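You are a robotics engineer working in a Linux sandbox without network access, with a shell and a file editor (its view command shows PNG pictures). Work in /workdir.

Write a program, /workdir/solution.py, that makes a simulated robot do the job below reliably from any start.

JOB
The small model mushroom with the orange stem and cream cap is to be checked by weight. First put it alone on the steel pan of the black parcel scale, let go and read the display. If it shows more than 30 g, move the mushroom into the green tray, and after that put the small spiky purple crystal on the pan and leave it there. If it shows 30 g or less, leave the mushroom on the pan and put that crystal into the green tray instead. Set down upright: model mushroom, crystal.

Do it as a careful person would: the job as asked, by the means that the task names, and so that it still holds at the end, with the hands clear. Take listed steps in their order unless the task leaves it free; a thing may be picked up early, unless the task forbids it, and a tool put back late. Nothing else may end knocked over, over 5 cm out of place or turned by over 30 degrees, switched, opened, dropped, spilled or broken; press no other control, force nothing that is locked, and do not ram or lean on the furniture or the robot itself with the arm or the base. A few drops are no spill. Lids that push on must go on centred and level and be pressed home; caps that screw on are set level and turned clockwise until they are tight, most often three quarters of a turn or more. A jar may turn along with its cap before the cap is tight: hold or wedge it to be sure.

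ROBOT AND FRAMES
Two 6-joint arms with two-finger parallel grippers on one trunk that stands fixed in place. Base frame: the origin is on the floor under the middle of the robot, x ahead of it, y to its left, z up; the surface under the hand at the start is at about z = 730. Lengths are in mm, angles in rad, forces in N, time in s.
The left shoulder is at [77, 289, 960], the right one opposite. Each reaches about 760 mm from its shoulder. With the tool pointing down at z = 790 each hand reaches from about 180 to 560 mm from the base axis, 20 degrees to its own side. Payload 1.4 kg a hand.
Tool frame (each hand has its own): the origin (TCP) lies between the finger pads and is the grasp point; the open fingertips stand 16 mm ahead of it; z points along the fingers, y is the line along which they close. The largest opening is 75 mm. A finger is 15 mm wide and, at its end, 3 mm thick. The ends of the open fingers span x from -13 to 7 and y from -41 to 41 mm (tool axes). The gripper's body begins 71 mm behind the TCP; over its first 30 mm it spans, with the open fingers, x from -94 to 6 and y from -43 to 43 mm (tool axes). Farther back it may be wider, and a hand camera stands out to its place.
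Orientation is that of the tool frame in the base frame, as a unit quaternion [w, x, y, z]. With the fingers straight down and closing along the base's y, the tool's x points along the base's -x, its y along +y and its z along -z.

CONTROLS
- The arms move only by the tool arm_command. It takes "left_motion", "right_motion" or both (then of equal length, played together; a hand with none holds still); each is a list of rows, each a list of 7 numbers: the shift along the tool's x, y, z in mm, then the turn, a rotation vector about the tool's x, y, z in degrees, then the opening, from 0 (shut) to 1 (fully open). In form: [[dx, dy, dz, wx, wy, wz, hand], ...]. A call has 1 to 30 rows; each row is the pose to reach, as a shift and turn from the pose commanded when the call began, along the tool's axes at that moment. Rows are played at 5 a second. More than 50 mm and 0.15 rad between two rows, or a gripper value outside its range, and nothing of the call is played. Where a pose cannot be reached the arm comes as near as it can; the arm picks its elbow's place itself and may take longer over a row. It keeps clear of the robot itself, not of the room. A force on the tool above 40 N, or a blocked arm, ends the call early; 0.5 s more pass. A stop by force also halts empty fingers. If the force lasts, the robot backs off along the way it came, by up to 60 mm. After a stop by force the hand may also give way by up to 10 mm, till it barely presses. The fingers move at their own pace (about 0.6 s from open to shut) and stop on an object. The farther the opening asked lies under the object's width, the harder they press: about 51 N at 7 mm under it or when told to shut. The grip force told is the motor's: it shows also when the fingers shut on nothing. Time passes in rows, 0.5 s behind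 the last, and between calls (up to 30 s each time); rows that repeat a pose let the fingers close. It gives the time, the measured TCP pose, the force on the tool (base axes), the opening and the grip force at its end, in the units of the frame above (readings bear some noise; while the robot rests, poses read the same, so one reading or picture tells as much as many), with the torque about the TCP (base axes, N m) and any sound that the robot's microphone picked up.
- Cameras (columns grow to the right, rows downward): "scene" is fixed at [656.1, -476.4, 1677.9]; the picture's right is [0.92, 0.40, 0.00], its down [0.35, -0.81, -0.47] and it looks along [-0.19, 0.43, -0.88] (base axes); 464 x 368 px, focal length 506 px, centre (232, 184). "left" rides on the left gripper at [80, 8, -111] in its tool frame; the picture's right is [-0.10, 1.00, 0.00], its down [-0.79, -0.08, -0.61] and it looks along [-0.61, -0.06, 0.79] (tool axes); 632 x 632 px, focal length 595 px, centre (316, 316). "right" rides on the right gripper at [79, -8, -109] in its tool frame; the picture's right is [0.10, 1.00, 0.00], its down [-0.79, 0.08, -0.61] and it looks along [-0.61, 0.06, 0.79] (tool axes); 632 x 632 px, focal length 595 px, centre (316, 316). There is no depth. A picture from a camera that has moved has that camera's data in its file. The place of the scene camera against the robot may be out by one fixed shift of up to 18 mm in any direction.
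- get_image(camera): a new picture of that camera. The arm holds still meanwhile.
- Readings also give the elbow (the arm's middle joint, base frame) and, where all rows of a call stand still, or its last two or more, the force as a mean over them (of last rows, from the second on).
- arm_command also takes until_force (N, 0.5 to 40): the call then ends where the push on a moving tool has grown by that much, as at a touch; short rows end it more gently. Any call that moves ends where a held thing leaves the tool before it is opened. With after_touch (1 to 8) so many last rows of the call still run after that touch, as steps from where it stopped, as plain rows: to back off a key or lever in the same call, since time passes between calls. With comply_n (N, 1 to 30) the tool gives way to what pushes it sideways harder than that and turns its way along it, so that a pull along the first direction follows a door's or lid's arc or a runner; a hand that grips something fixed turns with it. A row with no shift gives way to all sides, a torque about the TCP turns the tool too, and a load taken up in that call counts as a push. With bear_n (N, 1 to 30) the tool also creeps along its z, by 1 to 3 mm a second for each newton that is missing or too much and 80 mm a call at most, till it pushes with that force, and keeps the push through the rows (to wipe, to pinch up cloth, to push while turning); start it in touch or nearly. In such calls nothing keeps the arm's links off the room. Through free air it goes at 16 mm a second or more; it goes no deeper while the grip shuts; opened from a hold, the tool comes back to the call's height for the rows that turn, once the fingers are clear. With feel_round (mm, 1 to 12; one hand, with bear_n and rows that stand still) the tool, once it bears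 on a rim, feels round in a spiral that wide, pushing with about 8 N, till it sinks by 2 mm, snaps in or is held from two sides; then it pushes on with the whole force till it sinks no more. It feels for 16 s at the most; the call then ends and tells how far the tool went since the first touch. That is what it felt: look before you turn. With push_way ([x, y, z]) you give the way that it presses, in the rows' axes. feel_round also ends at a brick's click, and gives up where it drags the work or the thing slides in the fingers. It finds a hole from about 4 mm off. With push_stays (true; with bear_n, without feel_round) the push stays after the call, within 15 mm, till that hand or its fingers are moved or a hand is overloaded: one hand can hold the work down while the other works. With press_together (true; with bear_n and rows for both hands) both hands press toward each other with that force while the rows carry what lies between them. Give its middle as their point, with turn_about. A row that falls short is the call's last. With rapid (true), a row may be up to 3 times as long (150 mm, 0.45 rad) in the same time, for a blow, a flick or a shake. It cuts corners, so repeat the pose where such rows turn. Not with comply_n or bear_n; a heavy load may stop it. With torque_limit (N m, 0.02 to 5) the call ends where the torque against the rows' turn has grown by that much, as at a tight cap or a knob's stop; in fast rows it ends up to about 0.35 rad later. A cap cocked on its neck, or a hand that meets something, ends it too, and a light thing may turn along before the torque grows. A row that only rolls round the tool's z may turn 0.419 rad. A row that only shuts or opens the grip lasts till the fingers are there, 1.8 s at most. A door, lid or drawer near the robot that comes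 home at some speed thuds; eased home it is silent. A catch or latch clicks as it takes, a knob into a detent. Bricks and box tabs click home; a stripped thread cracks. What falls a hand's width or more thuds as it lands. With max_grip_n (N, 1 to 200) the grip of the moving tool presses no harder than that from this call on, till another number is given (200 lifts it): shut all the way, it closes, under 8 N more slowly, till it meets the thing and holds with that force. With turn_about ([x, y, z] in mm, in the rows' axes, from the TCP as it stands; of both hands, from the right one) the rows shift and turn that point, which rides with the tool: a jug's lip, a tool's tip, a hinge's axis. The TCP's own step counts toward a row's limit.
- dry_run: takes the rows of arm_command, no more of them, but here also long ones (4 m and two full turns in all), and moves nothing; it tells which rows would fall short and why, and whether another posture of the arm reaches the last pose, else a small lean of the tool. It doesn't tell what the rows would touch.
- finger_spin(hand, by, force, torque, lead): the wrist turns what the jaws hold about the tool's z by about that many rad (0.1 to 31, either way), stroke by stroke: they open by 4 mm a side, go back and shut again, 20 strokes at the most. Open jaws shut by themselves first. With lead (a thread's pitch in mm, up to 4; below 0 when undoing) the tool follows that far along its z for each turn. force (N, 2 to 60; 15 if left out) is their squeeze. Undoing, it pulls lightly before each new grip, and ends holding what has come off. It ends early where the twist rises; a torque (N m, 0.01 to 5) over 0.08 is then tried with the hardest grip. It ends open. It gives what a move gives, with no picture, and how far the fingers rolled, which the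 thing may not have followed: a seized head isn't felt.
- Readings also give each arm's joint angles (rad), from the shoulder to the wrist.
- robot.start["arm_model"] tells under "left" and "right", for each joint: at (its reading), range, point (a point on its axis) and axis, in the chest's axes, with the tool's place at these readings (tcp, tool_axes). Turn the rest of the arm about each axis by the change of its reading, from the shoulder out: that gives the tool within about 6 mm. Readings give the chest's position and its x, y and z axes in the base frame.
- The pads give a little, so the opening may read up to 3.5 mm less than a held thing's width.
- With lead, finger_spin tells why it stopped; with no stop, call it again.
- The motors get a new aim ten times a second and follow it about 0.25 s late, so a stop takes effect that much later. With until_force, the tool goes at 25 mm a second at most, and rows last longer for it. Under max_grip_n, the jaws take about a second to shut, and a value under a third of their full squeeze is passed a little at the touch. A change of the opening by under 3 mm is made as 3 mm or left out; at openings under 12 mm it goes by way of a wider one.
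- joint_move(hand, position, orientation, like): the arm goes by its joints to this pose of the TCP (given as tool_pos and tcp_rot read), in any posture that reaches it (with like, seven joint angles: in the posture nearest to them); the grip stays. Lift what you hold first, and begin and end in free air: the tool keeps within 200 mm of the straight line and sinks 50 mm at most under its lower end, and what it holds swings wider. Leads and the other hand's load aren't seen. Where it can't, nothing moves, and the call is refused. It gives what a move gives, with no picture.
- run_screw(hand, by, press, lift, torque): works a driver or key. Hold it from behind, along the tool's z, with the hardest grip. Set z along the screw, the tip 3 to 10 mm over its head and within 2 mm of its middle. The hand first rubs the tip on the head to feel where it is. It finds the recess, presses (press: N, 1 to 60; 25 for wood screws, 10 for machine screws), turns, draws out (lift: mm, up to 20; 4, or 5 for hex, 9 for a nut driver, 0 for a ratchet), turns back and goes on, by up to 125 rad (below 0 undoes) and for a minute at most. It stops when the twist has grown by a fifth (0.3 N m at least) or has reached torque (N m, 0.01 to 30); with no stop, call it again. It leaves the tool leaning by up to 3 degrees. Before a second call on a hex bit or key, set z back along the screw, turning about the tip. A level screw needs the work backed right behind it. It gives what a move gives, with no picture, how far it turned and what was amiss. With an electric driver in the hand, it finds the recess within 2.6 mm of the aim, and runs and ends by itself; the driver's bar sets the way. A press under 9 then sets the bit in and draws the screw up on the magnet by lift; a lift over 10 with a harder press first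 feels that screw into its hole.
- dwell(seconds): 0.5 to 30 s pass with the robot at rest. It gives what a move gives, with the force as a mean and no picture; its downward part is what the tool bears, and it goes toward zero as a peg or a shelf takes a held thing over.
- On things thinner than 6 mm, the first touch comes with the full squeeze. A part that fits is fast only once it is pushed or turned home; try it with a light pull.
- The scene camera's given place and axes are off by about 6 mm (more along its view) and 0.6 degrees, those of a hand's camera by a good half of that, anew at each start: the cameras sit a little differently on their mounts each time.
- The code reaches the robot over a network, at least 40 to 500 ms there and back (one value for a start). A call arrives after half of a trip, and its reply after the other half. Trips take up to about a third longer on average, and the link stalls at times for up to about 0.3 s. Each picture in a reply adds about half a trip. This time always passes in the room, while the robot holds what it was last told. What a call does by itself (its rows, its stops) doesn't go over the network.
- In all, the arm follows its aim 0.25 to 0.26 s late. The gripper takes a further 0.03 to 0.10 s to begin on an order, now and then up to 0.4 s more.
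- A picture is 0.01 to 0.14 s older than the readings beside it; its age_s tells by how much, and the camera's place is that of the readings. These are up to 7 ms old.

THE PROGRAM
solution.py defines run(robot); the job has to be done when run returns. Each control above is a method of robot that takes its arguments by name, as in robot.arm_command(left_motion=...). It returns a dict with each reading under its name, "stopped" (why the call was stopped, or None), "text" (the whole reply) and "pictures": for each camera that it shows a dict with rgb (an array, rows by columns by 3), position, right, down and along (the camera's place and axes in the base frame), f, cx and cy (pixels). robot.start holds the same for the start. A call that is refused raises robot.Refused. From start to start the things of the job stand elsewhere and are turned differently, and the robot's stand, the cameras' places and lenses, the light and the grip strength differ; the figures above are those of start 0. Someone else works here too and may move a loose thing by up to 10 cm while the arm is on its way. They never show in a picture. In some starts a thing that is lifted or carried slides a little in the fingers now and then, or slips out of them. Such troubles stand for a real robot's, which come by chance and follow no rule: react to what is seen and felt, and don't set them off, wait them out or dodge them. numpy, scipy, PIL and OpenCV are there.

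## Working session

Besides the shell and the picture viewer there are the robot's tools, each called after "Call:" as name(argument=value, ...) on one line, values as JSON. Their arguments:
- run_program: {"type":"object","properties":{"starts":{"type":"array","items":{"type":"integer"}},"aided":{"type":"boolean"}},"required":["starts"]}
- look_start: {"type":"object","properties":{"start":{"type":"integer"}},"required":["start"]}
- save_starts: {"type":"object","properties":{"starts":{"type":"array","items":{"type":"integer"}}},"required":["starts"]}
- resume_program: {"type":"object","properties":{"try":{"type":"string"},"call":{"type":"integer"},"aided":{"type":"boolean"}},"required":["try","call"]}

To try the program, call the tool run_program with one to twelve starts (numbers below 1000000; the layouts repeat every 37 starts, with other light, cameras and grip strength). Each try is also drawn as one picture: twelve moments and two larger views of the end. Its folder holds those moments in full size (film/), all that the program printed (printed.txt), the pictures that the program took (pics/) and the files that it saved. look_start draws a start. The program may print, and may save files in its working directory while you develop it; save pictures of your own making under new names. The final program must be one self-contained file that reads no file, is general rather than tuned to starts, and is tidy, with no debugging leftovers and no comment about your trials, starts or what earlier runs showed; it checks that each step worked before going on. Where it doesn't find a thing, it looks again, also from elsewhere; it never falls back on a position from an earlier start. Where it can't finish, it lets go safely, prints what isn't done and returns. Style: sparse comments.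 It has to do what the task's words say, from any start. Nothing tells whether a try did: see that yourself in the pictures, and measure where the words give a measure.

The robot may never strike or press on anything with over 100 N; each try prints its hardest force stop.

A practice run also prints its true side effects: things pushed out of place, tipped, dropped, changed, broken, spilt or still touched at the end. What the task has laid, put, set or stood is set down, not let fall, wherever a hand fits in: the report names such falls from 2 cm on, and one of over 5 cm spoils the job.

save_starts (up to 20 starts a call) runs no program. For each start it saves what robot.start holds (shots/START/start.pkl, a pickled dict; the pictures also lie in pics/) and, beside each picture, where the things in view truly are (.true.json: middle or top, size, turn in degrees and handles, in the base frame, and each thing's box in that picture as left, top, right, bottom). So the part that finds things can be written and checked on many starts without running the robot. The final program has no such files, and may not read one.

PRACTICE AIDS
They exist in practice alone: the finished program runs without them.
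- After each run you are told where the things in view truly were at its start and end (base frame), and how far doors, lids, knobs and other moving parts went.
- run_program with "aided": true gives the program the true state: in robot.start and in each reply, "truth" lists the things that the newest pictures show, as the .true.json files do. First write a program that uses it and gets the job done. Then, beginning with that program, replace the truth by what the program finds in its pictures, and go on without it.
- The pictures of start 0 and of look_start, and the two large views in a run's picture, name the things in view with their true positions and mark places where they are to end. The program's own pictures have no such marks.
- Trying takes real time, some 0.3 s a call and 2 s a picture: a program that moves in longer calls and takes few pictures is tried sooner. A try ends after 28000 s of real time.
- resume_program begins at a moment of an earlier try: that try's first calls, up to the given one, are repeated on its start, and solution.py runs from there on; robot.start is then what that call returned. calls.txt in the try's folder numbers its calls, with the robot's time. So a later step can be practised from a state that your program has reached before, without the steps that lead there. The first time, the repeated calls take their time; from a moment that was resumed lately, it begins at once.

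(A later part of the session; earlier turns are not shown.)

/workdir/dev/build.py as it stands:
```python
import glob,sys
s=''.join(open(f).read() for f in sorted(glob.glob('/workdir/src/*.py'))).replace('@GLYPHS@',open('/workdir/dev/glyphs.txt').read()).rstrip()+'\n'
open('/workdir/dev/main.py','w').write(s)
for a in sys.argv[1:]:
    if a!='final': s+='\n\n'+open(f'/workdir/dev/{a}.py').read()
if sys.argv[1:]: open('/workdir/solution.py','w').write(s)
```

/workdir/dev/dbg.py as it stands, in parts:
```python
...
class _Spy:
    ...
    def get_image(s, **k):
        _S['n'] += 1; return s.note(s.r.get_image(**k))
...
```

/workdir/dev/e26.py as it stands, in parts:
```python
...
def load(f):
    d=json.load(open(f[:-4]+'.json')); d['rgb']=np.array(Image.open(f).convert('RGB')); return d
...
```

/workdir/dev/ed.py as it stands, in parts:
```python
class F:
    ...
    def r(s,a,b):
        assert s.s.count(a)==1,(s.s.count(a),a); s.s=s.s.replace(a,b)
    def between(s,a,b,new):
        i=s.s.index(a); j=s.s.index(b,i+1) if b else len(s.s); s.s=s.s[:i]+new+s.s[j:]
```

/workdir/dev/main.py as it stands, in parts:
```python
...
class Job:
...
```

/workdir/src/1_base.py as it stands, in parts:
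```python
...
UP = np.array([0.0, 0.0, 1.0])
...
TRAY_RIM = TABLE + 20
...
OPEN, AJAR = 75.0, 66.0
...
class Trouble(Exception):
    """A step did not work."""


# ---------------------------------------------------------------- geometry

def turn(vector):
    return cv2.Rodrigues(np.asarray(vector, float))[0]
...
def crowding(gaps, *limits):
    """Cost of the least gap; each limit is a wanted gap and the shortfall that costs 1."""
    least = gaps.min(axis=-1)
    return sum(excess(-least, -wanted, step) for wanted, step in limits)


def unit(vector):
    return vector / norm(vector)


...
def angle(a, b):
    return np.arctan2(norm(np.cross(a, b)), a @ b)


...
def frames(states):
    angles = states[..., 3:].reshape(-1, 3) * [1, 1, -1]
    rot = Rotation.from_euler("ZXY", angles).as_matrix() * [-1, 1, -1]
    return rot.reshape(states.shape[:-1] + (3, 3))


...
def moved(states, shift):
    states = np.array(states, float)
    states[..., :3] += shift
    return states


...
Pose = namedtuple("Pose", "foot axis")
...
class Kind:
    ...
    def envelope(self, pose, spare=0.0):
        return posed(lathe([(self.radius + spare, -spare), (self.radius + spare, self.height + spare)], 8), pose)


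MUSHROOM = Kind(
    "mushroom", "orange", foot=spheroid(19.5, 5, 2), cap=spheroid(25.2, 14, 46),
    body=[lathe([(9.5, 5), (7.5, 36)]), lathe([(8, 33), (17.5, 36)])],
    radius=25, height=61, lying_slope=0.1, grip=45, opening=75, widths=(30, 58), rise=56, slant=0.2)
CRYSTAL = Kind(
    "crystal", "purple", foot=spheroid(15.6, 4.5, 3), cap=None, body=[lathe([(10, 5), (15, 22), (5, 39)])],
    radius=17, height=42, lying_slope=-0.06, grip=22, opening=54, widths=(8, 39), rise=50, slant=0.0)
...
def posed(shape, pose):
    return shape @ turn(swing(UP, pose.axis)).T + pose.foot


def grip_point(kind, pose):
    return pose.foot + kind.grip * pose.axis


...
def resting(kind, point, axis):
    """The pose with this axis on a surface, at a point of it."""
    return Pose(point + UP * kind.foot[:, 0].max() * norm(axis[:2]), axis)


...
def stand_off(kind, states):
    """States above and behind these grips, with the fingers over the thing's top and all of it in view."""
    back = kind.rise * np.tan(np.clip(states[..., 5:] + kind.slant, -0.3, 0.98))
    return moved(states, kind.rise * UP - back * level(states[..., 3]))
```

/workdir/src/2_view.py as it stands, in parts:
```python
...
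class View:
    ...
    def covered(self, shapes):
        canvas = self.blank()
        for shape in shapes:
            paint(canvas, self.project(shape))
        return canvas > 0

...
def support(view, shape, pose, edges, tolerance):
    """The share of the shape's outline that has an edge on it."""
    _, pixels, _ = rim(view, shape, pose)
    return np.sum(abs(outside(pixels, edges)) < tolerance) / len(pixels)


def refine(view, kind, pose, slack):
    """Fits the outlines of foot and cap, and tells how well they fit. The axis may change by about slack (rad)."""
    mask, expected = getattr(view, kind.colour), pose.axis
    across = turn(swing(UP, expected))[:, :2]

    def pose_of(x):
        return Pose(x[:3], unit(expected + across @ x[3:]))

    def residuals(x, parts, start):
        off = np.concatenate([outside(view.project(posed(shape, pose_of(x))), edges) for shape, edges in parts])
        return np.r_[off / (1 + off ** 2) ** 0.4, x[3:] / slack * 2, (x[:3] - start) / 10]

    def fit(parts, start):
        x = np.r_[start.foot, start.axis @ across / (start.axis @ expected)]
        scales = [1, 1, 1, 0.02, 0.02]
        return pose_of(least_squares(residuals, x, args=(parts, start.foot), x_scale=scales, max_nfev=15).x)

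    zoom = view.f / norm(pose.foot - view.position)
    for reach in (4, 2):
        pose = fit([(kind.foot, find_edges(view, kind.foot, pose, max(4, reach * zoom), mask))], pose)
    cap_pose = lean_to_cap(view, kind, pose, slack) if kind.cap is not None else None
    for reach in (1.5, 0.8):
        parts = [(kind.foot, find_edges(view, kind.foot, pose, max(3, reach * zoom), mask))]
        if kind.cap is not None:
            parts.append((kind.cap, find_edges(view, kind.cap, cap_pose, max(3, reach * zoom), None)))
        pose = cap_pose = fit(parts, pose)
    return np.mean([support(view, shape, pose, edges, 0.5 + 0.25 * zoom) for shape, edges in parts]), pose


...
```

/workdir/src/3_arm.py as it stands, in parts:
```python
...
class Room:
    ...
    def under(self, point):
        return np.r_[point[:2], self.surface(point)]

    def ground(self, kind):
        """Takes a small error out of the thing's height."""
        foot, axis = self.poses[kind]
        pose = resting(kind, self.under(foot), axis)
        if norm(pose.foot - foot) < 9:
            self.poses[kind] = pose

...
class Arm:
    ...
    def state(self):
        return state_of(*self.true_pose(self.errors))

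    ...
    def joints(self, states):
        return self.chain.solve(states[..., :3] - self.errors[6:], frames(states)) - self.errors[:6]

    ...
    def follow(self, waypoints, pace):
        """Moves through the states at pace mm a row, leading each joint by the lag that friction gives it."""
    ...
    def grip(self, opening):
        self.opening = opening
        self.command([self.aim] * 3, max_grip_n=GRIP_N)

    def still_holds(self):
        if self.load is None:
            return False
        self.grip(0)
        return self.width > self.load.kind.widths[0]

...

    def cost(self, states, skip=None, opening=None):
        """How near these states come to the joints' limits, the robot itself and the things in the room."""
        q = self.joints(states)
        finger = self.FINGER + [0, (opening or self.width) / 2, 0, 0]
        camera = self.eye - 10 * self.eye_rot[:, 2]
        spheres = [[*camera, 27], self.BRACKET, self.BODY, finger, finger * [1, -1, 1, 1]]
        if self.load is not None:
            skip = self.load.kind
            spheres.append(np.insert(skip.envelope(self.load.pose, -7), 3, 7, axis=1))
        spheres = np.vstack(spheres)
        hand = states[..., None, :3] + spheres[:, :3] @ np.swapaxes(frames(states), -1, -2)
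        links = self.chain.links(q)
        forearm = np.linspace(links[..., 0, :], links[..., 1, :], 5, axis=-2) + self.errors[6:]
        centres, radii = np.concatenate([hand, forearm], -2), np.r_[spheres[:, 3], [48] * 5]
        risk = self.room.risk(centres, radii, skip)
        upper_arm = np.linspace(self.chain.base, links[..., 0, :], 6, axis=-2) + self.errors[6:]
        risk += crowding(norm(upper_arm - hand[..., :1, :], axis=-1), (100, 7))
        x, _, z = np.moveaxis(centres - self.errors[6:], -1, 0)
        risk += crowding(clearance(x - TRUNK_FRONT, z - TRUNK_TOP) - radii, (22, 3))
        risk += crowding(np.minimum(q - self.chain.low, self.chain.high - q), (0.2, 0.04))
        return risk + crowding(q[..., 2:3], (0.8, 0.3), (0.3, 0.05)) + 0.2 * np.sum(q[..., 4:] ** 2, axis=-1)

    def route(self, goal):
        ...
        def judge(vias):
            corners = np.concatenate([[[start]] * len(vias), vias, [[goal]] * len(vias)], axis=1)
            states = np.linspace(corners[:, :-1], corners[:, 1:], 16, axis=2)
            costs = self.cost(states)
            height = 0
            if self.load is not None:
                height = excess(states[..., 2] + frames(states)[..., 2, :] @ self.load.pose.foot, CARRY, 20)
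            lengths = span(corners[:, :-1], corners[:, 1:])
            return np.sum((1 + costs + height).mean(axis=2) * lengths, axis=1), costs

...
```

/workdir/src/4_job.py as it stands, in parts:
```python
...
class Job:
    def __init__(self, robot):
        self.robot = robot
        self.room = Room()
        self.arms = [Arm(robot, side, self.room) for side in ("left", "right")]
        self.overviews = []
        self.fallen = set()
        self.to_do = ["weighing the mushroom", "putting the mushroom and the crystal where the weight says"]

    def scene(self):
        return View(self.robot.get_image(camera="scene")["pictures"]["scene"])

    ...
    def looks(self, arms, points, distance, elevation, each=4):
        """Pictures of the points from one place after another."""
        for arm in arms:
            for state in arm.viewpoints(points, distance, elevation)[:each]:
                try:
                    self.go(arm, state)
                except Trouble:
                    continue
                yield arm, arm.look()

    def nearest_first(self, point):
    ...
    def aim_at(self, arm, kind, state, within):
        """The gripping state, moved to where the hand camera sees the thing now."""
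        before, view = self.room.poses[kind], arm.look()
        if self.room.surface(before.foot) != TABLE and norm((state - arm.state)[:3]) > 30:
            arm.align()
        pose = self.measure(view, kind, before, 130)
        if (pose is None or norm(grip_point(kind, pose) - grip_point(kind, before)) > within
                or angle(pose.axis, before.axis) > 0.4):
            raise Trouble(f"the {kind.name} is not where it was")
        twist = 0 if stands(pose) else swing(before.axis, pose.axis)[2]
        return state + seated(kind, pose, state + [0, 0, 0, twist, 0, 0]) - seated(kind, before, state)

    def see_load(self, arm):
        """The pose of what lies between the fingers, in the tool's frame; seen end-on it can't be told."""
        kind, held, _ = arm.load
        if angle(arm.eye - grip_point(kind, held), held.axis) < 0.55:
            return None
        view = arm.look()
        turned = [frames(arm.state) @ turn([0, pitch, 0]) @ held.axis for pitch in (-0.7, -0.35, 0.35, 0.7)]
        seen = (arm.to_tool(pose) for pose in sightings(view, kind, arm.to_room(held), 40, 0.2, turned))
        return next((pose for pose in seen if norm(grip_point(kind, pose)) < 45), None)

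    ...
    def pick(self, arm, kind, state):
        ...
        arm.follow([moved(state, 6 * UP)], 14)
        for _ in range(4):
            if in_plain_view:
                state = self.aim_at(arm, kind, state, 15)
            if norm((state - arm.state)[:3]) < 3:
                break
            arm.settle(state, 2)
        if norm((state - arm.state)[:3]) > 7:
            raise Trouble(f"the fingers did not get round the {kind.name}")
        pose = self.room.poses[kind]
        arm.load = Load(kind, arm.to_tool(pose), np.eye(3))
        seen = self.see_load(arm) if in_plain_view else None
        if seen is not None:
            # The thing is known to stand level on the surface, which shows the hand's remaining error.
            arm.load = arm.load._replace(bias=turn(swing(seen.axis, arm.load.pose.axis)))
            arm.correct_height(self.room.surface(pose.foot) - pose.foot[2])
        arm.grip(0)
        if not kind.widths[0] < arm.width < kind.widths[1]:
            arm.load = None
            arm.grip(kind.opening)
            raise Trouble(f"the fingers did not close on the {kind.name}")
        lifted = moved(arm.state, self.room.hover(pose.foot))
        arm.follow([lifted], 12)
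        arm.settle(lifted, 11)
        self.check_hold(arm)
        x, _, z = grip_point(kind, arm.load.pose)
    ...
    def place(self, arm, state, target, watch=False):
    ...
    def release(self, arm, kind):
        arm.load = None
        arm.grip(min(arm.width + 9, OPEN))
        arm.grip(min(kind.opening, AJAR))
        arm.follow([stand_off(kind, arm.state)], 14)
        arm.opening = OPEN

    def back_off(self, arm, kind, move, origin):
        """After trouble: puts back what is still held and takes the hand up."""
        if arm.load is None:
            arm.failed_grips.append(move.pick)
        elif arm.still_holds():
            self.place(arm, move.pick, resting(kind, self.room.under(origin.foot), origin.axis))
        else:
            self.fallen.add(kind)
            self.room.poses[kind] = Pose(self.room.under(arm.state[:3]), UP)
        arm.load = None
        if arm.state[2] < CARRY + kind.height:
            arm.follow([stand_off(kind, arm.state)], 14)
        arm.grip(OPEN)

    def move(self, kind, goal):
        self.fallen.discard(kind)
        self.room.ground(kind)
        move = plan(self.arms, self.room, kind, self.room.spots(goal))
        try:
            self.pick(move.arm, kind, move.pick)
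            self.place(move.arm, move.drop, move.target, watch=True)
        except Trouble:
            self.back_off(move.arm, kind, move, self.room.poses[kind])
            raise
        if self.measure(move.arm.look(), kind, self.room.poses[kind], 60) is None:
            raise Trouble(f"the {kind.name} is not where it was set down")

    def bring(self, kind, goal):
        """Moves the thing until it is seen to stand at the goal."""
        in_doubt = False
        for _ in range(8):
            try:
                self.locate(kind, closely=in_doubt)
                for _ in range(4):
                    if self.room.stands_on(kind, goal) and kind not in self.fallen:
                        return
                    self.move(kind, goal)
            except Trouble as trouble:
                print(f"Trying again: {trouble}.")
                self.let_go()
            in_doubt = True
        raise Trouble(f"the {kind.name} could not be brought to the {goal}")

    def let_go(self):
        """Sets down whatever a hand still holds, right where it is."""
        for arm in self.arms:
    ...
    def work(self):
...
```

```bash
cd /workdir && python3 - <<'E'
import sys
sys.path.insert(0,'dev')
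from ed import F
with F('src/1_base.py') as f:
    f.r('''    """A step did not work."""
''','''    """A step did not work."""


class Turned(Trouble):
    """Seen from close by, the thing lies another way than the grip was planned for."""
''')
    f.r('''    return Pose(point + UP * kind.foot[:, 0].max() * norm(axis[:2]), axis)
''','''    lowest = posed(np.vstack([kind.foot, *kind.body]), Pose(np.zeros(3), axis))[:, 2].min()
    return Pose(point - lowest * UP, axis)
''')
with F('src/2_view.py') as f:
    f.r('''    return np.mean([support(view, shape, pose, edges, 0.5 + 0.25 * zoom) for shape, edges in parts]), pose
''','''    shares = np.array([support(view, shape, pose, edges, 0.5 + 0.25 * zoom) for shape, edges in parts])
    return 1 / np.mean(1 / (shares + 0.01)), pose
''')
with F('src/3_arm.py') as f:
    f.between('''    def cost(self, states, skip=None, opening=None):''','''        x, _, z = np.moveaxis(centres''','''    def spheres(self, states, links, opening):
        """Centres and radii of spheres that stand for the camera, the hand, its load and the forearm."""
        finger = self.FINGER + [0, opening / 2, 0, 0]
        camera = self.eye - 10 * self.eye_rot[:, 2]
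        spheres = [[*camera, 27], self.BRACKET, self.BODY, finger, finger * [1, -1, 1, 1]]
        if self.load is not None:
            spheres.append(np.insert(self.load.kind.envelope(self.load.pose, -7), 3, 7, axis=1))
        spheres = np.vstack(spheres)
        hand = states[..., None, :3] + spheres[:, :3] @ np.swapaxes(frames(states), -1, -2)
        forearm = np.linspace(links[..., 0, :], links[..., 1, :], 5, axis=-2) + self.errors[6:]
        return np.concatenate([hand, forearm], -2), np.r_[spheres[:, 3], [48] * 5]

    def hides(self, view, point):
        centres, radii = self.spheres(self.state, self.chain.links(self.joints(self.state)), self.width)
        return np.any(norm(np.cross(centres - point, unit(view.position - point)), axis=1) < radii + 5)

    def cost(self, states, skip=None, opening=None):
        """How near these states come to the joints' limits, the robot itself and the things in the room."""
        q = self.joints(states)
        links = self.chain.links(q)
        centres, radii = self.spheres(states, links, opening or self.width)
        risk = self.room.risk(centres, radii, skip if self.load is None else self.load.kind)
        upper_arm = np.linspace(self.chain.base, links[..., 0, :], 6, axis=-2) + self.errors[6:]
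        risk += crowding(norm(upper_arm - centres[..., :1, :], axis=-1), (100, 7))
''')
    f.r('''np.sum((1 + costs + height)''','''np.sum((1 + 2.5 * costs + height)''')
with F('src/4_job.py') as f:
    f.r('''        self.fallen = set()
''','''        self.fallen = set()
        self.alarmed = False
''')
    f.r('''        if (pose is None or norm(grip_point(kind, pose) - grip_point(kind, before)) > within
                or angle(pose.axis, before.axis) > 0.4):
            raise Trouble(f"the {kind.name} is not where it was")
''','''        if pose is None or norm(grip_point(kind, pose) - grip_point(kind, before)) > within:
            raise Trouble(f"the {kind.name} is not where it was")
        if angle(pose.axis, before.axis) > 0.4:
            raise Turned
''')
    f.r('''    def see_load(self, arm):''','''    def check_other(self, arm, handled):
        """Makes sure, once for each move, that the other thing has not been moved while the arm was on its way."""
        kind = CRYSTAL if handled is MUSHROOM else MUSHROOM
        pose = self.room.poses.get(kind)
        if pose is None or self.alarmed:
            return
        view = self.scene()
        top = view.purple if kind is CRYSTAL else (view.light > -0.4) & ~view.green
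        if np.sum(top & view.covered([kind.envelope(pose, -8)])) < 5 and not arm.hides(view, grip_point(kind, pose)):
            self.alarmed = True
            raise Trouble(f"the {kind.name} is not where it was")

    def see_load(self, arm):''')
    f.r('''            raise Trouble(f"the fingers did not get round the {kind.name}")
''','''            raise Trouble(f"the fingers did not get round the {kind.name}")
        self.check_other(arm, kind)
''')
    f.r('''        arm.grip(0)
        if not kind.widths[0]''','''        arm.close()
        if not kind.widths[0]''')
    f.r('''        arm.follow([stand_off(kind, arm.state)], 14)
        arm.opening = OPEN
''','''        self.withdraw(arm, kind)
        arm.opening = OPEN

    def withdraw(self, arm, kind):
        over_rim = moved(arm.state, UP * max(TRAY_RIM + 16 - arm.state[2], 0))
        arm.follow([over_rim, stand_off(kind, arm.state)], 14)
''')
    f.r('''            self.place(arm, move.pick, resting(kind, self.room.under(origin.foot), origin.axis))
''','''            self.place(arm, move.pick, resting(kind, self.room.under(origin.foot), origin.axis))
            return
''')
    f.r('''            arm.follow([stand_off(kind, arm.state)], 14)
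        arm.grip(OPEN)
''','''            self.withdraw(arm, kind)
        arm.grip(OPEN)
''')
    f.r('''        self.fallen.discard(kind)
        self.room.ground(kind)
''','''        self.room.ground(kind)
''')
    f.r('''        except Trouble:
            self.back_off(move.arm, kind, move, self.room.poses[kind])
            raise
''','''        except Trouble as trouble:
            self.back_off(move.arm, kind, move, self.room.poses[kind])
            if isinstance(trouble, Turned):
                return
            raise
        self.fallen.discard(kind)
        self.alarmed = False
''')
with F('src/3_arm.py') as f:
    f.r('''    def still_holds(self):
        if self.load is None:
            return False
        self.grip(0)
''','''    def close(self):
        # A thing that settles between the closing fingers can end the call early.
        try:
            self.grip(0)
        except Trouble:
            self.grip(0)

    def still_holds(self):
        self.close()
''')
E
cat dev/ed.py; sed -n '/def spheres/,/def route/p' src/3_arm.py | tail -16; python3 dev/build.py dbg light; awk 'length>120{print FILENAME": "FNR": "length}' src/*.py
```

```text
class F:
    def __init__(s,p): s.p='/workdir/'+p; s.s=open(s.p).read()
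    def __enter__(s): return s
    def __exit__(s,t,*a):
        if t is None: open(s.p,'w').write(s.s)
    def r(s,a,b):
        assert s.s.count(a)==1,(s.s.count(a),a); s.s=s.s.replace(a,b)
    def between(s,a,b,new):
        i=s.s.index(a); j=s.s.index(b,i+1) if b else len(s.s); s.s=s.s[:i]+new+s.s[j:]
        return np.any(norm(np.cross(centres - point, unit(view.position - point)), axis=1) < radii + 5)

    def cost(self, states, skip=None, opening=None):
        """How near these states come to the joints' limits, the robot itself and the things in the room."""
        q = self.joints(states)
        links = self.chain.links(q)
        centres, radii = self.spheres(states, links, opening or self.width)
        risk = self.room.risk(centres, radii, skip if self.load is None else self.load.kind)
        upper_arm = np.linspace(self.chain.base, links[..., 0, :], 6, axis=-2) + self.errors[6:]
        risk += crowding(norm(upper_arm - centres[..., :1, :], axis=-1), (100, 7))
        x, _, z = np.moveaxis(centres - self.errors[6:], -1, 0)
        risk += crowding(clearance(x - TRUNK_FRONT, z - TRUNK_TOP) - radii, (22, 3))
        risk += crowding(np.minimum(q - self.chain.low, self.chain.high - q), (0.2, 0.04))
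        return risk + crowding(q[..., 2:3], (0.8, 0.3), (0.3, 0.05)) + 0.2 * np.sum(q[..., 4:] ** 2, axis=-1)

    def route(self, goal):
```

Call:
run_program(starts=[54,56,53,55], aided=true)

```text
start 54: the program ran to its end; ended at 146 s after 109 calls; force stops 0; side effects: none; picture: runs/024_start54/film.png
truly, at the start (base frame, mm): model mushroom middle [560.0, -248.0, 761.0], turned -65.0 degrees; parcel scale pan top [468.0, 40.0, 748.0], turned -90.0 degrees; finished parts tray middle [690.0, 26.0, 740.0], turned -73.0 degrees; model crystal middle [538.0, -127.0, 751.0], turned 9.0 degrees; ring diorama middle [450.0, -415.0, 829.0], turned -142.0 degrees; parcel scale tare button middle [364.0, -15.0, 749.0], slid to -0.0 (shut 0.0, open 2.0); model cat middle [369.0, -318.0, 750.0], turned -126.0 degrees; parcel scale middle [450.0, 40.0, 739.0], turned -90.0 degrees; model turtle middle [386.0, -258.0, 738.0], turned -121.0 degrees; model penguin middle [385.0, -200.0, 747.0], turned -144.0 degrees; model frog middle [450.0, -210.0, 745.0], turned -142.0 degrees
truly, at the end (base frame, mm): model mushroom middle [470.0, 35.0, 779.0], turned -22.0 degrees; finished parts tray middle [690.0, 26.0, 740.0], turned -73.0 degrees; model crystal middle [679.0, 64.0, 755.0], turned -7.0 degrees; ring diorama middle [450.0, -415.0, 829.0], turned -142.0 degrees; model cat middle [369.0, -318.0, 750.0], turned -126.0 degrees; model turtle middle [386.0, -258.0, 738.0], turned -121.0 degrees; model penguin middle [385.0, -200.0, 747.0], turned -144.0 degrees; model frog middle [450.0, -210.0, 745.0], turned -142.0 degrees
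truly, parts that move: parcel scale tare button slides from 0 (shut) to 2 (open) mm: -0 at the start, -0 to -0 on the way, -0 at the end; first jointed lizard sixth link turns from -30 (shut) to 30 (open) degrees: -14 at the start, -14 to -14 on the way, -14 at the end; first jointed lizard fifth link turns from -30 (shut) to 30 (open) degrees: -22 at the start, -22 to -22 on the way, -22 at the end; first jointed lizard fourth link turns from -30 (shut) to 30 (open) degrees: -16 at the start, -16 to -16 on the way, -16 at the end; second jointed lizard sixth link turns from -30 (shut) to 30 (open) degrees: -14 at the start, -14 to -14 on the way, -14 at the end; first jointed lizard third link turns from -30 (shut) to 30 (open) degrees: 8 at the start, 8 to 8 on the way, 8 at the end; first jointed lizard second link turns from -30 (shut) to 30 (open) degrees: 18 at the start, 18 to 18 on the way, 18 at the end; second jointed lizard fifth link turns from -30 (shut) to 30 (open) degrees: -22 at the start, -22 to -22 on the way, -22 at the end
The display shows 55 g.
Trying again: the crystal is not where it was set down.
Done.

start 56: the program ran to its end; ended at 168 s after 122 calls; force stops 0; side effects: none; picture: runs/024_start56/film.png
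truly, at the start (base frame, mm): model mushroom middle [499.0, -280.0, 761.0], turned 88.0 degrees; parcel scale pan top [468.0, 40.0, 748.0], turned -90.0 degrees; finished parts tray middle [660.0, -22.0, 740.0], turned 109.0 degrees; model crystal middle [405.0, -106.0, 751.0], turned 123.0 degrees; parcel scale tare button middle [364.0, -15.0, 749.0], slid to -0.0 (shut 0.0, open 2.0); ring diorama middle [450.0, -415.0, 829.0], turned -142.0 degrees; parcel scale middle [450.0, 40.0, 739.0], turned -90.0 degrees; model cat middle [369.0, -318.0, 750.0], turned -126.0 degrees; model turtle middle [386.0, -258.0, 738.0], turned -121.0 degrees; model penguin middle [385.0, -200.0, 747.0], turned -144.0 degrees; model frog middle [450.0, -210.0, 745.0], turned -142.0 degrees
truly, at the end (base frame, mm): model mushroom middle [471.0, 37.0, 779.0], turned -172.0 degrees; finished parts tray middle [660.0, -22.0, 740.0], turned 109.0 degrees; model crystal middle [658.0, -26.0, 755.0], turned -168.0 degrees; ring diorama middle [450.0, -415.0, 829.0], turned -142.0 degrees; model cat middle [369.0, -318.0, 750.0], turned -126.0 degrees; model turtle middle [386.0, -258.0, 738.0], turned -121.0 degrees; model penguin middle [385.0, -200.0, 747.0], turned -144.0 degrees; model frog middle [450.0, -210.0, 745.0], turned -142.0 degrees
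truly, parts that move: parcel scale tare button slides from 0 (shut) to 2 (open) mm: -0 at the start, -0 to -0 on the way, -0 at the end; first jointed lizard sixth link turns from -30 (shut) to 30 (open) degrees: -14 at the start, -14 to -14 on the way, -14 at the end; first jointed lizard fifth link turns from -30 (shut) to 30 (open) degrees: -22 at the start, -22 to -22 on the way, -22 at the end; first jointed lizard fourth link turns from -30 (shut) to 30 (open) degrees: -16 at the start, -16 to -16 on the way, -16 at the end; first jointed lizard third link turns from -30 (shut) to 30 (open) degrees: 8 at the start, 8 to 8 on the way, 8 at the end; first jointed lizard second link turns from -30 (shut) to 30 (open) degrees: 18 at the start, 18 to 18 on the way, 18 at the end; second jointed lizard sixth link turns from -30 (shut) to 30 (open) degrees: -14 at the start, -14 to -14 on the way, -14 at the end; second jointed lizard fifth link turns from -30 (shut) to 30 (open) degrees: -22 at the start, -22 to -22 on the way, -22 at the end
The display shows 55 g.
Trying again: the crystal is not where it was.
Trying again: the crystal is not where it was set down.
Done.

start 53: the program ran to its end; ended at 133 s after 105 calls; force stops 0; side effects: none; picture: runs/024_start53/film.png
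truly, at the start (base frame, mm): model mushroom middle [478.0, -169.0, 761.0], turned 2.0 degrees; parcel scale pan top [418.0, 90.0, 748.0], turned -90.0 degrees; finished parts tray middle [654.0, 87.0, 740.0], turned -72.0 degrees; model crystal middle [392.0, -87.0, 751.0], turned 39.0 degrees; parcel scale tare button middle [314.0, 35.0, 749.0], slid to -0.0 (shut 0.0, open 2.0); parcel scale middle [400.0, 90.0, 739.0], turned -90.0 degrees; ring diorama middle [400.0, -365.0, 829.0], turned -142.0 degrees; model cat middle [319.0, -268.0, 750.0], turned -126.0 degrees; model penguin middle [335.0, -150.0, 747.0], turned -144.0 degrees; model turtle middle [336.0, -208.0, 738.0], turned -121.0 degrees; model frog middle [400.0, -160.0, 745.0], turned -142.0 degrees; first jointed lizard sixth link middle [560.0, -248.0, 735.0], turned to -14.0 degrees (shut -30.0, open 30.0); second jointed lizard sixth link middle [595.0, -280.0, 735.0], turned to -14.0 degrees (shut -30.0, open 30.0)
truly, at the end (base frame, mm): model mushroom middle [419.0, 86.0, 779.0], turned 32.0 degrees; finished parts tray middle [655.0, 86.0, 740.0], turned -72.0 degrees; model crystal middle [659.0, 79.0, 755.0], turned 30.0 degrees; ring diorama middle [400.0, -365.0, 829.0], turned -142.0 degrees; model cat middle [319.0, -268.0, 750.0], turned -126.0 degrees; model turtle middle [336.0, -208.0, 738.0], turned -121.0 degrees; model penguin middle [335.0, -150.0, 747.0], turned -144.0 degrees; model frog middle [400.0, -160.0, 745.0], turned -142.0 degrees
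truly, parts that move: parcel scale tare button slides from 0 (shut) to 2 (open) mm: -0 at the start, -0 to -0 on the way, -0 at the end; first jointed lizard sixth link turns from -30 (shut) to 30 (open) degrees: -14 at the start, -14 to -14 on the way, -14 at the end; second jointed lizard sixth link turns from -30 (shut) to 30 (open) degrees: -14 at the start, -14 to -14 on the way, -14 at the end; first jointed lizard fifth link turns from -30 (shut) to 30 (open) degrees: -22 at the start, -22 to -22 on the way, -22 at the end; first jointed lizard fourth link turns from -30 (shut) to 30 (open) degrees: -16 at the start, -16 to -16 on the way, -16 at the end; first jointed lizard third link turns from -30 (shut) to 30 (open) degrees: 8 at the start, 8 to 8 on the way, 8 at the end; first jointed lizard second link turns from -30 (shut) to 30 (open) degrees: 18 at the start, 18 to 18 on the way, 18 at the end; second jointed lizard fifth link turns from -30 (shut) to 30 (open) degrees: -22 at the start, -22 to -22 on the way, -22 at the end
The display shows 55 g.
Done.

start 55: the program ran to its end; ended at 121 s after 96 calls; force stops 0; side effects: none; picture: runs/024_start55/film.png
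truly, at the start (base frame, mm): model mushroom middle [532.0, -269.0, 761.0], turned -105.0 degrees; parcel scale pan top [468.0, 40.0, 748.0], turned -90.0 degrees; finished parts tray middle [681.0, -18.0, 740.0], turned -14.0 degrees; model crystal middle [489.0, -135.0, 751.0], turned -45.0 degrees; parcel scale tare button middle [364.0, -15.0, 749.0], slid to -0.0 (shut 0.0, open 2.0); ring diorama middle [450.0, -415.0, 829.0], turned -142.0 degrees; parcel scale middle [450.0, 40.0, 739.0], turned -90.0 degrees; model cat middle [369.0, -318.0, 750.0], turned -126.0 degrees; model penguin middle [385.0, -200.0, 747.0], turned -144.0 degrees; model turtle middle [386.0, -258.0, 738.0], turned -121.0 degrees; model frog middle [450.0, -210.0, 745.0], turned -142.0 degrees
truly, at the end (base frame, mm): model mushroom middle [473.0, 33.0, 779.0], turned -19.0 degrees; parcel scale pan top [468.0, 40.0, 748.0], turned -90.0 degrees; finished parts tray middle [684.0, -18.0, 740.0], turned -14.0 degrees; model crystal middle [667.0, -17.0, 755.0], turned -3.0 degrees; ring diorama middle [450.0, -415.0, 829.0], turned -142.0 degrees; model cat middle [369.0, -318.0, 750.0], turned -126.0 degrees; model turtle middle [386.0, -258.0, 738.0], turned -121.0 degrees; model penguin middle [385.0, -200.0, 747.0], turned -144.0 degrees; model frog middle [450.0, -210.0, 745.0], turned -142.0 degrees
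truly, parts that move: parcel scale tare button slides from 0 (shut) to 2 (open) mm: -0 at the start, -0 to -0 on the way, -0 at the end; first jointed lizard sixth link turns from -30 (shut) to 30 (open) degrees: -14 at the start, -14 to -14 on the way, -14 at the end; first jointed lizard fifth link turns from -30 (shut) to 30 (open) degrees: -22 at the start, -22 to -22 on the way, -22 at the end; first jointed lizard fourth link turns from -30 (shut) to 30 (open) degrees: -16 at the start, -16 to -16 on the way, -16 at the end; first jointed lizard third link turns from -30 (shut) to 30 (open) degrees: 8 at the start, 8 to 8 on the way, 8 at the end; first jointed lizard second link turns from -30 (shut) to 30 (open) degrees: 18 at the start, 18 to 18 on the way, 18 at the end; first jointed lizard first link turns from -30 (shut) to 30 (open) degrees: 14 at the start, 14 to 14 on the way, 14 at the end; second jointed lizard sixth link turns from -30 (shut) to 30 (open) degrees: -14 at the start, -14 to -14 on the way, -14 at the end
The display shows 55 g.
Done.
```

```bash
cd /workdir && python3 - <<'E'
import pickle,json,numpy as np
s=pickle.load(open('/workdir/shots/17/start.pkl','rb'))
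m=json.loads(json.dumps(s['arm_model'],default=lambda o:np.array(o).tolist()))
open('dev/resume.py','w').write('_M = %r\n'%m+'''
_run2 = run
def run(robot):
    st = dict(robot.dwell(seconds=0.5)); st['arm_model'] = _M
    st['pictures'] = {c: robot.get_image(camera=c)['pictures'][c] for c in ('left', 'right')}
    class R:
        start = st; Refused = robot.Refused; arm_command = staticmethod(robot.arm_command); get_image = staticmethod(robot.get_image)
    _run2(R)
''')
open('dev/other.py','w').write('''
def _work(j):
    a = j.arms[0]; a.errors = np.r_[np.radians([0.2,0,-0.6,-1.5,0.5,-2.2]),-9,-5.2,-2.5]
    for p in ([471.2,34.5,748], [414,58,748]):
        j.room.poses[MUSHROOM] = Pose(np.array(p, float), UP); j.alarmed = False
        try: j.check_other(a, CRYSTAL); print(p, 'quiet')
        except Trouble as t: print(p, t)
Job.work = _work
''')
E
python3 dev/build.py dbg other resume
```

```text
(no output)
```

Call:
resume_program(try="runs/022_start54", call=71, aided=true)

```text
start 54: the program ran to its end; ended at 103 s after 5 calls; force stops 0; side effects: none; picture: runs/025_start54/film.png
truly, at the start (base frame, mm): model mushroom middle [560.0, -248.0, 761.0], turned -65.0 degrees; parcel scale pan top [468.0, 40.0, 748.0], turned -90.0 degrees; finished parts tray middle [690.0, 26.0, 740.0], turned -73.0 degrees; model crystal middle [538.0, -127.0, 751.0], turned 9.0 degrees; ring diorama middle [450.0, -415.0, 829.0], turned -142.0 degrees; parcel scale tare button middle [364.0, -15.0, 749.0], slid to -0.0 (shut 0.0, open 2.0); model cat middle [369.0, -318.0, 750.0], turned -126.0 degrees; parcel scale middle [450.0, 40.0, 739.0], turned -90.0 degrees; model turtle middle [386.0, -258.0, 738.0], turned -121.0 degrees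; model penguin middle [385.0, -200.0, 747.0], turned -144.0 degrees; model frog middle [450.0, -210.0, 745.0], turned -142.0 degrees
truly, at the end (base frame, mm): model mushroom middle [414.0, 61.0, 779.0], turned -23.0 degrees; parcel scale pan top [468.0, 40.0, 748.0], turned -90.0 degrees; finished parts tray middle [690.0, 26.0, 740.0], turned -73.0 degrees; model crystal middle [538.0, -127.0, 751.0], turned 9.0 degrees; model frog middle [450.0, -210.0, 745.0], turned -142.0 degrees; model penguin middle [385.0, -200.0, 747.0], turned -144.0 degrees; first jointed lizard second link middle [687.0, -215.0, 738.0], turned to 18.0 degrees (shut -30.0, open 30.0); parcel scale middle [450.0, 40.0, 739.0], turned -90.0 degrees; first jointed lizard third link middle [674.0, -242.0, 737.0], turned to 8.0 degrees (shut -30.0, open 30.0); first jointed lizard first link middle [706.0, -192.0, 738.0], turned to 14.0 degrees (shut -30.0, open 30.0); first jointed lizard sixth link middle [610.0, -298.0, 735.0], turned to -14.0 degrees (shut -30.0, open 30.0); first jointed lizard fourth link middle [660.0, -267.0, 736.0], turned to -16.0 degrees (shut -30.0, open 30.0); first jointed lizard fifth link middle [637.0, -286.0, 736.0], turned to -22.0 degrees (shut -30.0, open 30.0); model turtle middle [386.0, -258.0, 738.0], turned -121.0 degrees; jointed lizard middle [743.0, -168.0, 741.0], turned -152.0 degrees; second jointed lizard sixth link middle [645.0, -330.0, 735.0], turned to -14.0 degrees (shut -30.0, open 30.0)
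truly, parts that move: parcel scale tare button slides from 0 (shut) to 2 (open) mm: -0 at the start, -0 to -0 on the way, -0 at the end; first jointed lizard sixth link turns from -30 (shut) to 30 (open) degrees: -14 at the start, -14 to -14 on the way, -14 at the end; first jointed lizard fifth link turns from -30 (shut) to 30 (open) degrees: -22 at the start, -22 to -22 on the way, -22 at the end; first jointed lizard fourth link turns from -30 (shut) to 30 (open) degrees: -16 at the start, -16 to -16 on the way, -16 at the end; second jointed lizard sixth link turns from -30 (shut) to 30 (open) degrees: -14 at the start, -14 to -14 on the way, -14 at the end; first jointed lizard third link turns from -30 (shut) to 30 (open) degrees: 8 at the start, 8 to 8 on the way, 8 at the end; first jointed lizard second link turns from -30 (shut) to 30 (open) degrees: 18 at the start, 18 to 18 on the way, 18 at the end; second jointed lizard fifth link turns from -30 (shut) to 30 (open) degrees: -22 at the start, -22 to -22 on the way, -22 at the end
[471.2, 34.5, 748] the mushroom is not where it was
[414, 58, 748] quiet
Done.
```

```bash
cd /workdir && python3 dev/build.py dbg resume
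```

```text
(no output)
```

Call:
resume_program(try="runs/022_start56", call=133, aided=true)

```text
start 56: the program ran to its end; ended at 575 s after 223 calls; force stops 0; side effects: none; picture: runs/026_start56/film.png
truly, at the start (base frame, mm): model mushroom middle [499.0, -280.0, 761.0], turned 88.0 degrees; parcel scale pan top [468.0, 40.0, 748.0], turned -90.0 degrees; finished parts tray middle [660.0, -22.0, 740.0], turned 109.0 degrees; model crystal middle [405.0, -106.0, 751.0], turned 123.0 degrees; parcel scale tare button middle [364.0, -15.0, 749.0], slid to -0.0 (shut 0.0, open 2.0); ring diorama middle [450.0, -415.0, 829.0], turned -142.0 degrees; parcel scale middle [450.0, 40.0, 739.0], turned -90.0 degrees; model cat middle [369.0, -318.0, 750.0], turned -126.0 degrees; model turtle middle [386.0, -258.0, 738.0], turned -121.0 degrees; model penguin middle [385.0, -200.0, 747.0], turned -144.0 degrees; model frog middle [450.0, -210.0, 745.0], turned -142.0 degrees
truly, at the end (base frame, mm): model mushroom middle [660.0, -22.0, 765.0], turned 170.0 degrees; parcel scale pan top [468.0, 40.0, 748.0], turned -90.0 degrees; finished parts tray middle [661.0, -22.0, 740.0], turned 110.0 degrees; model crystal middle [439.0, 11.0, 769.0], turned 145.0 degrees; ring diorama middle [450.0, -415.0, 829.0], turned -142.0 degrees; model cat middle [369.0, -318.0, 750.0], turned -126.0 degrees; model turtle middle [386.0, -258.0, 738.0], turned -121.0 degrees; model penguin middle [385.0, -200.0, 747.0], turned -144.0 degrees; model frog middle [450.0, -210.0, 745.0], turned -142.0 degrees
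truly, parts that move: parcel scale tare button slides from 0 (shut) to 2 (open) mm: -0 at the start, -0 to -0 on the way, -0 at the end; first jointed lizard sixth link turns from -30 (shut) to 30 (open) degrees: -14 at the start, -14 to -14 on the way, -14 at the end; first jointed lizard fifth link turns from -30 (shut) to 30 (open) degrees: -22 at the start, -22 to -22 on the way, -22 at the end; first jointed lizard fourth link turns from -30 (shut) to 30 (open) degrees: -16 at the start, -16 to -16 on the way, -16 at the end; first jointed lizard third link turns from -30 (shut) to 30 (open) degrees: 8 at the start, 8 to 8 on the way, 8 at the end; first jointed lizard second link turns from -30 (shut) to 30 (open) degrees: 18 at the start, 18 to 18 on the way, 18 at the end; second jointed lizard sixth link turns from -30 (shut) to 30 (open) degrees: -14 at the start, -14 to -14 on the way, -14 at the end; second jointed lizard fifth link turns from -30 (shut) to 30 (open) degrees: -22 at the start, -22 to -22 on the way, -22 at the end
The display shows 55 g.
Trying again: there is no safe way to move the crystal.
Trying again: there is no safe way to move the crystal.
Trying again: there is no safe way to move the crystal.
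Trying again: there is no safe way to move the crystal.
Trying again: there is no safe way to move the crystal.
Trying again: the crystal is not where it was.
Trying again: the fingers did not get round the crystal.
Done.
```

```bash
cd /workdir && grep "measure crystal\|cheapest\|TROUBLE\|check_hold\|grip 0\|MOVED" runs/026_start56/log.txt | awk '/measure crystal/{c=1} c' | sed 's/array(//g; s/  */ /g' | cut -c1-190
```

```text
291.6 #72 measure crystal ([ 638. , -124.3, 741.1]), [31.6, 47.6])) exp [ 640.2 -113.1 730. ] true ([619.0, -122.0, 745.0], 122, -141.0)
291.6 #72 pick TROUBLE 
296.3 #74 cheapest_move 3686.0 ('left', [ 654. , -101.1, 754.5, -123.6, 11.5, 48.4]), [487.2, 42. , 776.4, 69.1, 0. , -45. ]))
296.3 #74 cheapest_move 25.8 ('right', [ 646.5, -111.6, 756.4, 56.4, -11.5, 31.6]), [369.1, 193.2, 751.4, 30. , 0. , 31.6]))
301.4 #76 measure crystal ([ 625.3, -110. , 763.3]), [ 10. , -51.3])) exp [ 638. -124.3 746.3] true ([619.0, -122.0, 745.0], 122, -141.0)
301.4 #76 pick TROUBLE 
305.9 #78 cheapest_move inf None
305.9 #78 cheapest_move 347.6 ('right', [ 627.4, -123.9, 757.2, -79. , 11.5, 0.9]), [435.2, -96.9, 752.5, 60. , 0. , 21.6]))
316.4 #82 measure crystal ([640.6, -98.8, 742.8]), [-11. , -56.1])) exp [ 638.5 -112.1 730. ] true ([619.0, -122.0, 745.0], 122, -141.0)
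316.4 #82 cheapest_move 20.3 ('right', [ 635.7, -117.3, 762.9, -101.1, 11.5, -38.4]), [484.3, 39.4, 766.8, 51.3, 0. , 55. ]))
316.4 #82 cheapest_move 20.3 ('right', [ 635.7, -117.3, 762.9, -101.1, 11.5, -38.4]), [484.3, 39.4, 766.8, 51.3, 0. , 55. ]))
324.4 #84 measure crystal ([633.9, -97.4, 752.7]), [ 8.7, -50.8])) exp [640.6 -98.8 746.3] true ([619.0, -122.0, 745.0], 122, -141.0)
324.4 #84 pick TROUBLE 
326.0 #85 cheapest_move inf None
326.0 #85 cheapest_move 651.8 ('right', [ 635.6, -111.4, 759. , -80.3, 11.5, -6. ]), [435.2, -96.9, 753.1, 60. , 0. , 16.6]))
337.0 #89 measure crystal ([642.1, -98.3, 742.1]), [-11.8, -56. ])) exp [ 638.6 -112. 730. ] true ([619.0, -122.0, 745.0], 122, -141.0)
337.0 #89 cheapest_move 24.0 ('right', [ 636.9, -116.7, 762.9, -101.9, 11.5, -38.4]), [484.3, 39.4, 766.8, 51.3, 0. , 55. ]))
337.0 #89 cheapest_move 24.0 ('right', [ 636.9, -116.7, 762.9, -101.9, 11.5, -38.4]), [484.3, 39.4, 766.8, 51.3, 0. , 55. ]))
344.9 #91 measure crystal ([632.2, -98.8, 756.7]), [ 12.8, -48.2])) exp [642.1 -98.3 746.3] true ([619.0, -122.0, 745.0], 122, -141.0)
344.9 #91 pick TROUBLE 
346.7 #92 cheapest_move inf None
346.7 #92 cheapest_move 763.9 ('right', [ 635. , -111.4, 757.4, -75.1, 11.5, 5.5]), [369.1, 193.2, 751.4, 30. , 0. , 31.6]))
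357.4 #96 measure crystal ([640.7, -98.5, 743.1]), [-10.5, -56.2])) exp [ 638.5 -112.1 730. ] true ([619.0, -122.0, 745.0], 122, -141.0)
357.4 #96 cheapest_move 23.6 ('right', [ 636. , -117.1, 762.9, -100.6, 11.5, -38.4]), [484.3, 39.4, 766.8, 51.3, 0. , 55. ]))
357.4 #96 cheapest_move 23.6 ('right', [ 636. , -117.1, 762.9, -100.6, 11.5, -38.4]), [484.3, 39.4, 766.8, 51.3, 0. , 55. ]))
365.2 #98 measure crystal ([634.1, -97.2, 750.9]), [ 7.2, -51.4])) exp [640.7 -98.5 746.3] true ([619.0, -122.0, 745.0], 122, -141.0)
365.2 #98 pick TROUBLE 
366.8 #99 cheapest_move inf None
366.8 #99 cheapest_move 575.3 ('right', [ 635.4, -111.7, 759.5, -82. , 11.5, -9.9]), [435.3, -96.7, 753.7, 60. , 0. , 11.6]))
377.8 #103 measure crystal ([639.9, -98.9, 743.6]), [ -8.2, -56.6])) exp [ 638.5 -112.1 730. ] true ([619.0, -122.0, 745.0], 122, -141.0)
377.8 #103 cheapest_move 24.9 ('right', [ 636. , -117.6, 762.9, -98.2, 11.5, -38.4]), [484.3, 39.4, 766.8, 51.3, 0. , 55. ]))
377.8 #103 cheapest_move 24.9 ('right', [ 636. , -117.6, 762.9, -98.2, 11.5, -38.4]), [484.3, 39.4, 766.8, 51.3, 0. , 55. ]))
385.5 #105 measure crystal ([629.8, -99.5, 757.5]), [ 13.3, -48.2])) exp [639.9 -98.9 746.3] true ([619.0, -122.0, 745.0], 122, -141.0)
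385.5 #105 pick TROUBLE 
387.1 #106 cheapest_move inf None
387.1 #106 cheapest_move 694.7 ('right', [ 632.8, -112.1, 753.4, -74.6, 11.5, 5.8]), [369.1, 193.2, 751.4, 30. , 0. , 31.6]))
397.9 #110 measure crystal ([641.2, -98.3, 743.1]), [-10.5, -56.2])) exp [ 638.6 -112. 730. ] true ([619.0, -122.0, 745.0], 122, -141.0)
397.9 #110 cheapest_move 26.7 ('right', [ 637.5, -118.2, 763.5, -100.5, 0. , -48.4]), [483. , 40. , 767.9, 38.8, 0. , 45. ]))
397.9 #110 cheapest_move 26.7 ('right', [ 637.5, -118.2, 763.5, -100.5, 0. , -48.4]), [483. , 40. , 767.9, 38.8, 0. , 45. ]))
406.2 #112 measure crystal ([627.5, -96.9, 753.6]), [ 9.6, -56.4])) exp [641.2 -98.3 746.3] true ([619.0, -122.0, 745.0], 122, -141.0)
421.7 #118 measure crystal None exp [627.5 -96.9 753.6] true ([619.0, -122.0, 745.0], 122, -141.0)
421.7 #118 pick TROUBLE the crystal is not where it was
433.9 #124 measure crystal ([640.6, -98.5, 743.1]), [-10.6, -56.2])) exp [ 638.5 -112.1 730. ] true ([619.0, -122.0, 745.0], 122, -141.0)
433.9 #124 cheapest_move 27.7 ('right', [ 635.8, -117. , 762.9, -100.7, 11.5, -38.4]), [484.3, 39.4, 766.8, 51.3, 0. , 55. ]))
433.9 #124 cheapest_move 26.9 ('right', [ 635.4, -126.6, 756.2, 79.3, -11.5, 33.4]), [370.2, 189.4, 751.1, 60. , 0. , 33.4]))
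440.3 #126 measure crystal ([ 632.9, -110.7, 761.1]), [ -5.9, -53.7])) exp [640.6 -98.5 746.3] true ([619.0, -122.0, 745.0], 122, -141.0)
443.8 #130 measure crystal ([ 632. , -101.3, 758.7]), [ 4.2, -49.4])) exp [ 632.9 -110.7 761.1] true ([619.0, -122.0, 745.0], 122, -141.0)
449.1 #136 measure crystal ([625.1, -95.6, 760.3]), [ 6.6, -48.7])) exp [ 632. -101.3 758.7] true ([619.0, -122.0, 745.0], 122, -141.0)
455.8 #141 grip 0 29.3 [ 622.9 -121.1 753.6]
457.1 #143 check_hold grip in tool [-4.7 1.4 9.2] axis [ 5.4 -49.5] foot [617.2 -93.1 783.7] true ([613.0, -122.0, 768.0], 122, -137.0)
463.1 #145 check_hold grip in tool [-4.9 1. 10.2] axis [-28.4 -47.8] foot [375.8 205.9 777.3] true ([350.0, 182.0, 769.0], 108, -175.0)
467.1 #150 check_hold grip in tool [-5.1 0.9 10.3] axis [-28.6 -47.9] foot [374.9 202.9 769.6] true ([348.0, 179.0, 761.0], 107, -176.0)
470.9 #155 check_hold grip in tool [-4.6 0.9 10.1] axis [-28.5 -47.6] foot [374.6 202.4 770.1] true ([348.0, 179.0, 761.0], 107, -176.0)
476.5 #162 check_hold grip in tool [-4.6 0.8 10. ] axis [-28.4 -47.6] foot [378.7 206. 763.6] true ([351.0, 183.0, 755.0], 108, -175.0)
486.6 #172 measure crystal ([390.8, 210.7, 747.5]), [-29.1, -49.2])) exp [381.1 207.1 755.1] true ([359.0, 184.0, 745.0], 95, -154.0)
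486.6 #172 cheapest_move 12.3 ('left', [ 381.1, 194.3, 755. , -120.6, 0. , -38.4]), [484.7, 48.9, 766.8, -55.9, 0. , 55. ]))
498.1 #175 measure crystal ([393.6, 208.9, 743.2]), [-28.6, -49.5])) exp [390.8 210.7 746.3] true ([359.0, 184.0, 745.0], 95, -154.0)
500.7 #178 measure crystal ([393.1, 208.8, 743.6]), [-28.3, -49.7])) exp [393.6 208.9 743.2] true ([359.0, 184.0, 745.0], 95, -154.0)
506.2 #181 pick TROUBLE the fingers did not get round the crystal
519.2 #187 measure crystal None exp [380.1 193.1 730. ] true ([359.0, 184.0, 745.0], 95, -154.0)
522.3 #189 measure crystal ([395.6, 209.4, 747.5]), [-25.8, -51. ])) exp [380.1 193.1 730. ] true ([359.0, 184.0, 745.0], 95, -154.0)
522.3 #189 cheapest_move 14.1 ('right', [382.9, 184.3, 750.4, 63.2, 0. , 48.4]), [464.3, 17.9, 776.4, 138.4, 0. , -45. ]))
531.7 #192 measure crystal ([388.7, 211.4, 746.9]), [-29.2, -49.2])) exp [395.6 209.4 746.2] true ([359.0, 184.0, 745.0], 95, -154.0)
535.2 #196 measure crystal ([389.3, 212.1, 747.8]), [-28.9, -49.4])) exp [388.7 211.4 746.9] true ([359.0, 184.0, 745.0], 95, -154.0)
544.2 #202 grip 0 28.5 [376.8 190.2 753.7]
545.5 #203 check_hold grip in tool [-1.5 -0.7 8.3] axis [-29.1 -49.2] foot [391. 212.8 774.2] true ([356.0, 183.0, 768.0], 94, -178.0)
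556.2 #205 check_hold grip in tool [-1.5 -0.7 8.3] axis [ 0.3 -0.3] foot [455.8 17.6 776. ] true ([440.0, 14.0, 805.0], 3, 146.0)
557.7 #207 check_hold grip in tool [-1.5 -0.7 8.3] axis [-0.4 -0.7] foot [459.6 19.1 759.3] true ([444.0, 15.0, 789.0], 3, 146.0)
567.4 #217 measure crystal ([453.2, 14.1, 752.9]), [0., 0.])) exp [458.1 15.3 749.9] true ([439.0, 11.0, 769.0], 0, 145.0)
```

```bash
cd /workdir && grep "#1\(79\|8[012]\) " runs/026_start56/log.txt | sed 's/array(//g; s/  */ /g' | cut -c1-190; grep -n "not get round" runs/*/log.txt | cut -c1-80
```

```text
503.7 #179 follow l to [ 376. 178.7 802.4 -119.6 0. -38.4] err [-0.2 0.1 0.8 -0.2 0. 0.3] lead [ 0.3 -0.4 -1.7] w 54.1
505.1 #180 follow l to [ 383.7 192.2 758.4 -119.6 0. -38.4] err [-1. -2.8 6.6 -0.7 0.2 -0.3] lead [ -1. 7.2 -10.1] w 53.8
506.2 #181 follow l to [ 383.7 192.2 752.4 -119.6 0. -38.4] err [-0.3 -3.1 12.5 -0.6 -0.6 -0.4] lead [ 1.6 6.7 -21.9] w 53.4
506.2 #181 pick TROUBLE the fingers did not get round the crystal
507.9 #182 follow l to [ 375.5 175.8 814.8 -120.2 -0.6 -38.9] err [-1.6 1.5 -1.4 0.1 -0.4 -0.1] lead [ 1.1 -3.3 3.9] w 54.1
runs/026_start56/log.txt:300:506.2 #181 pick TROUBLE the fingers did not get rou
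```

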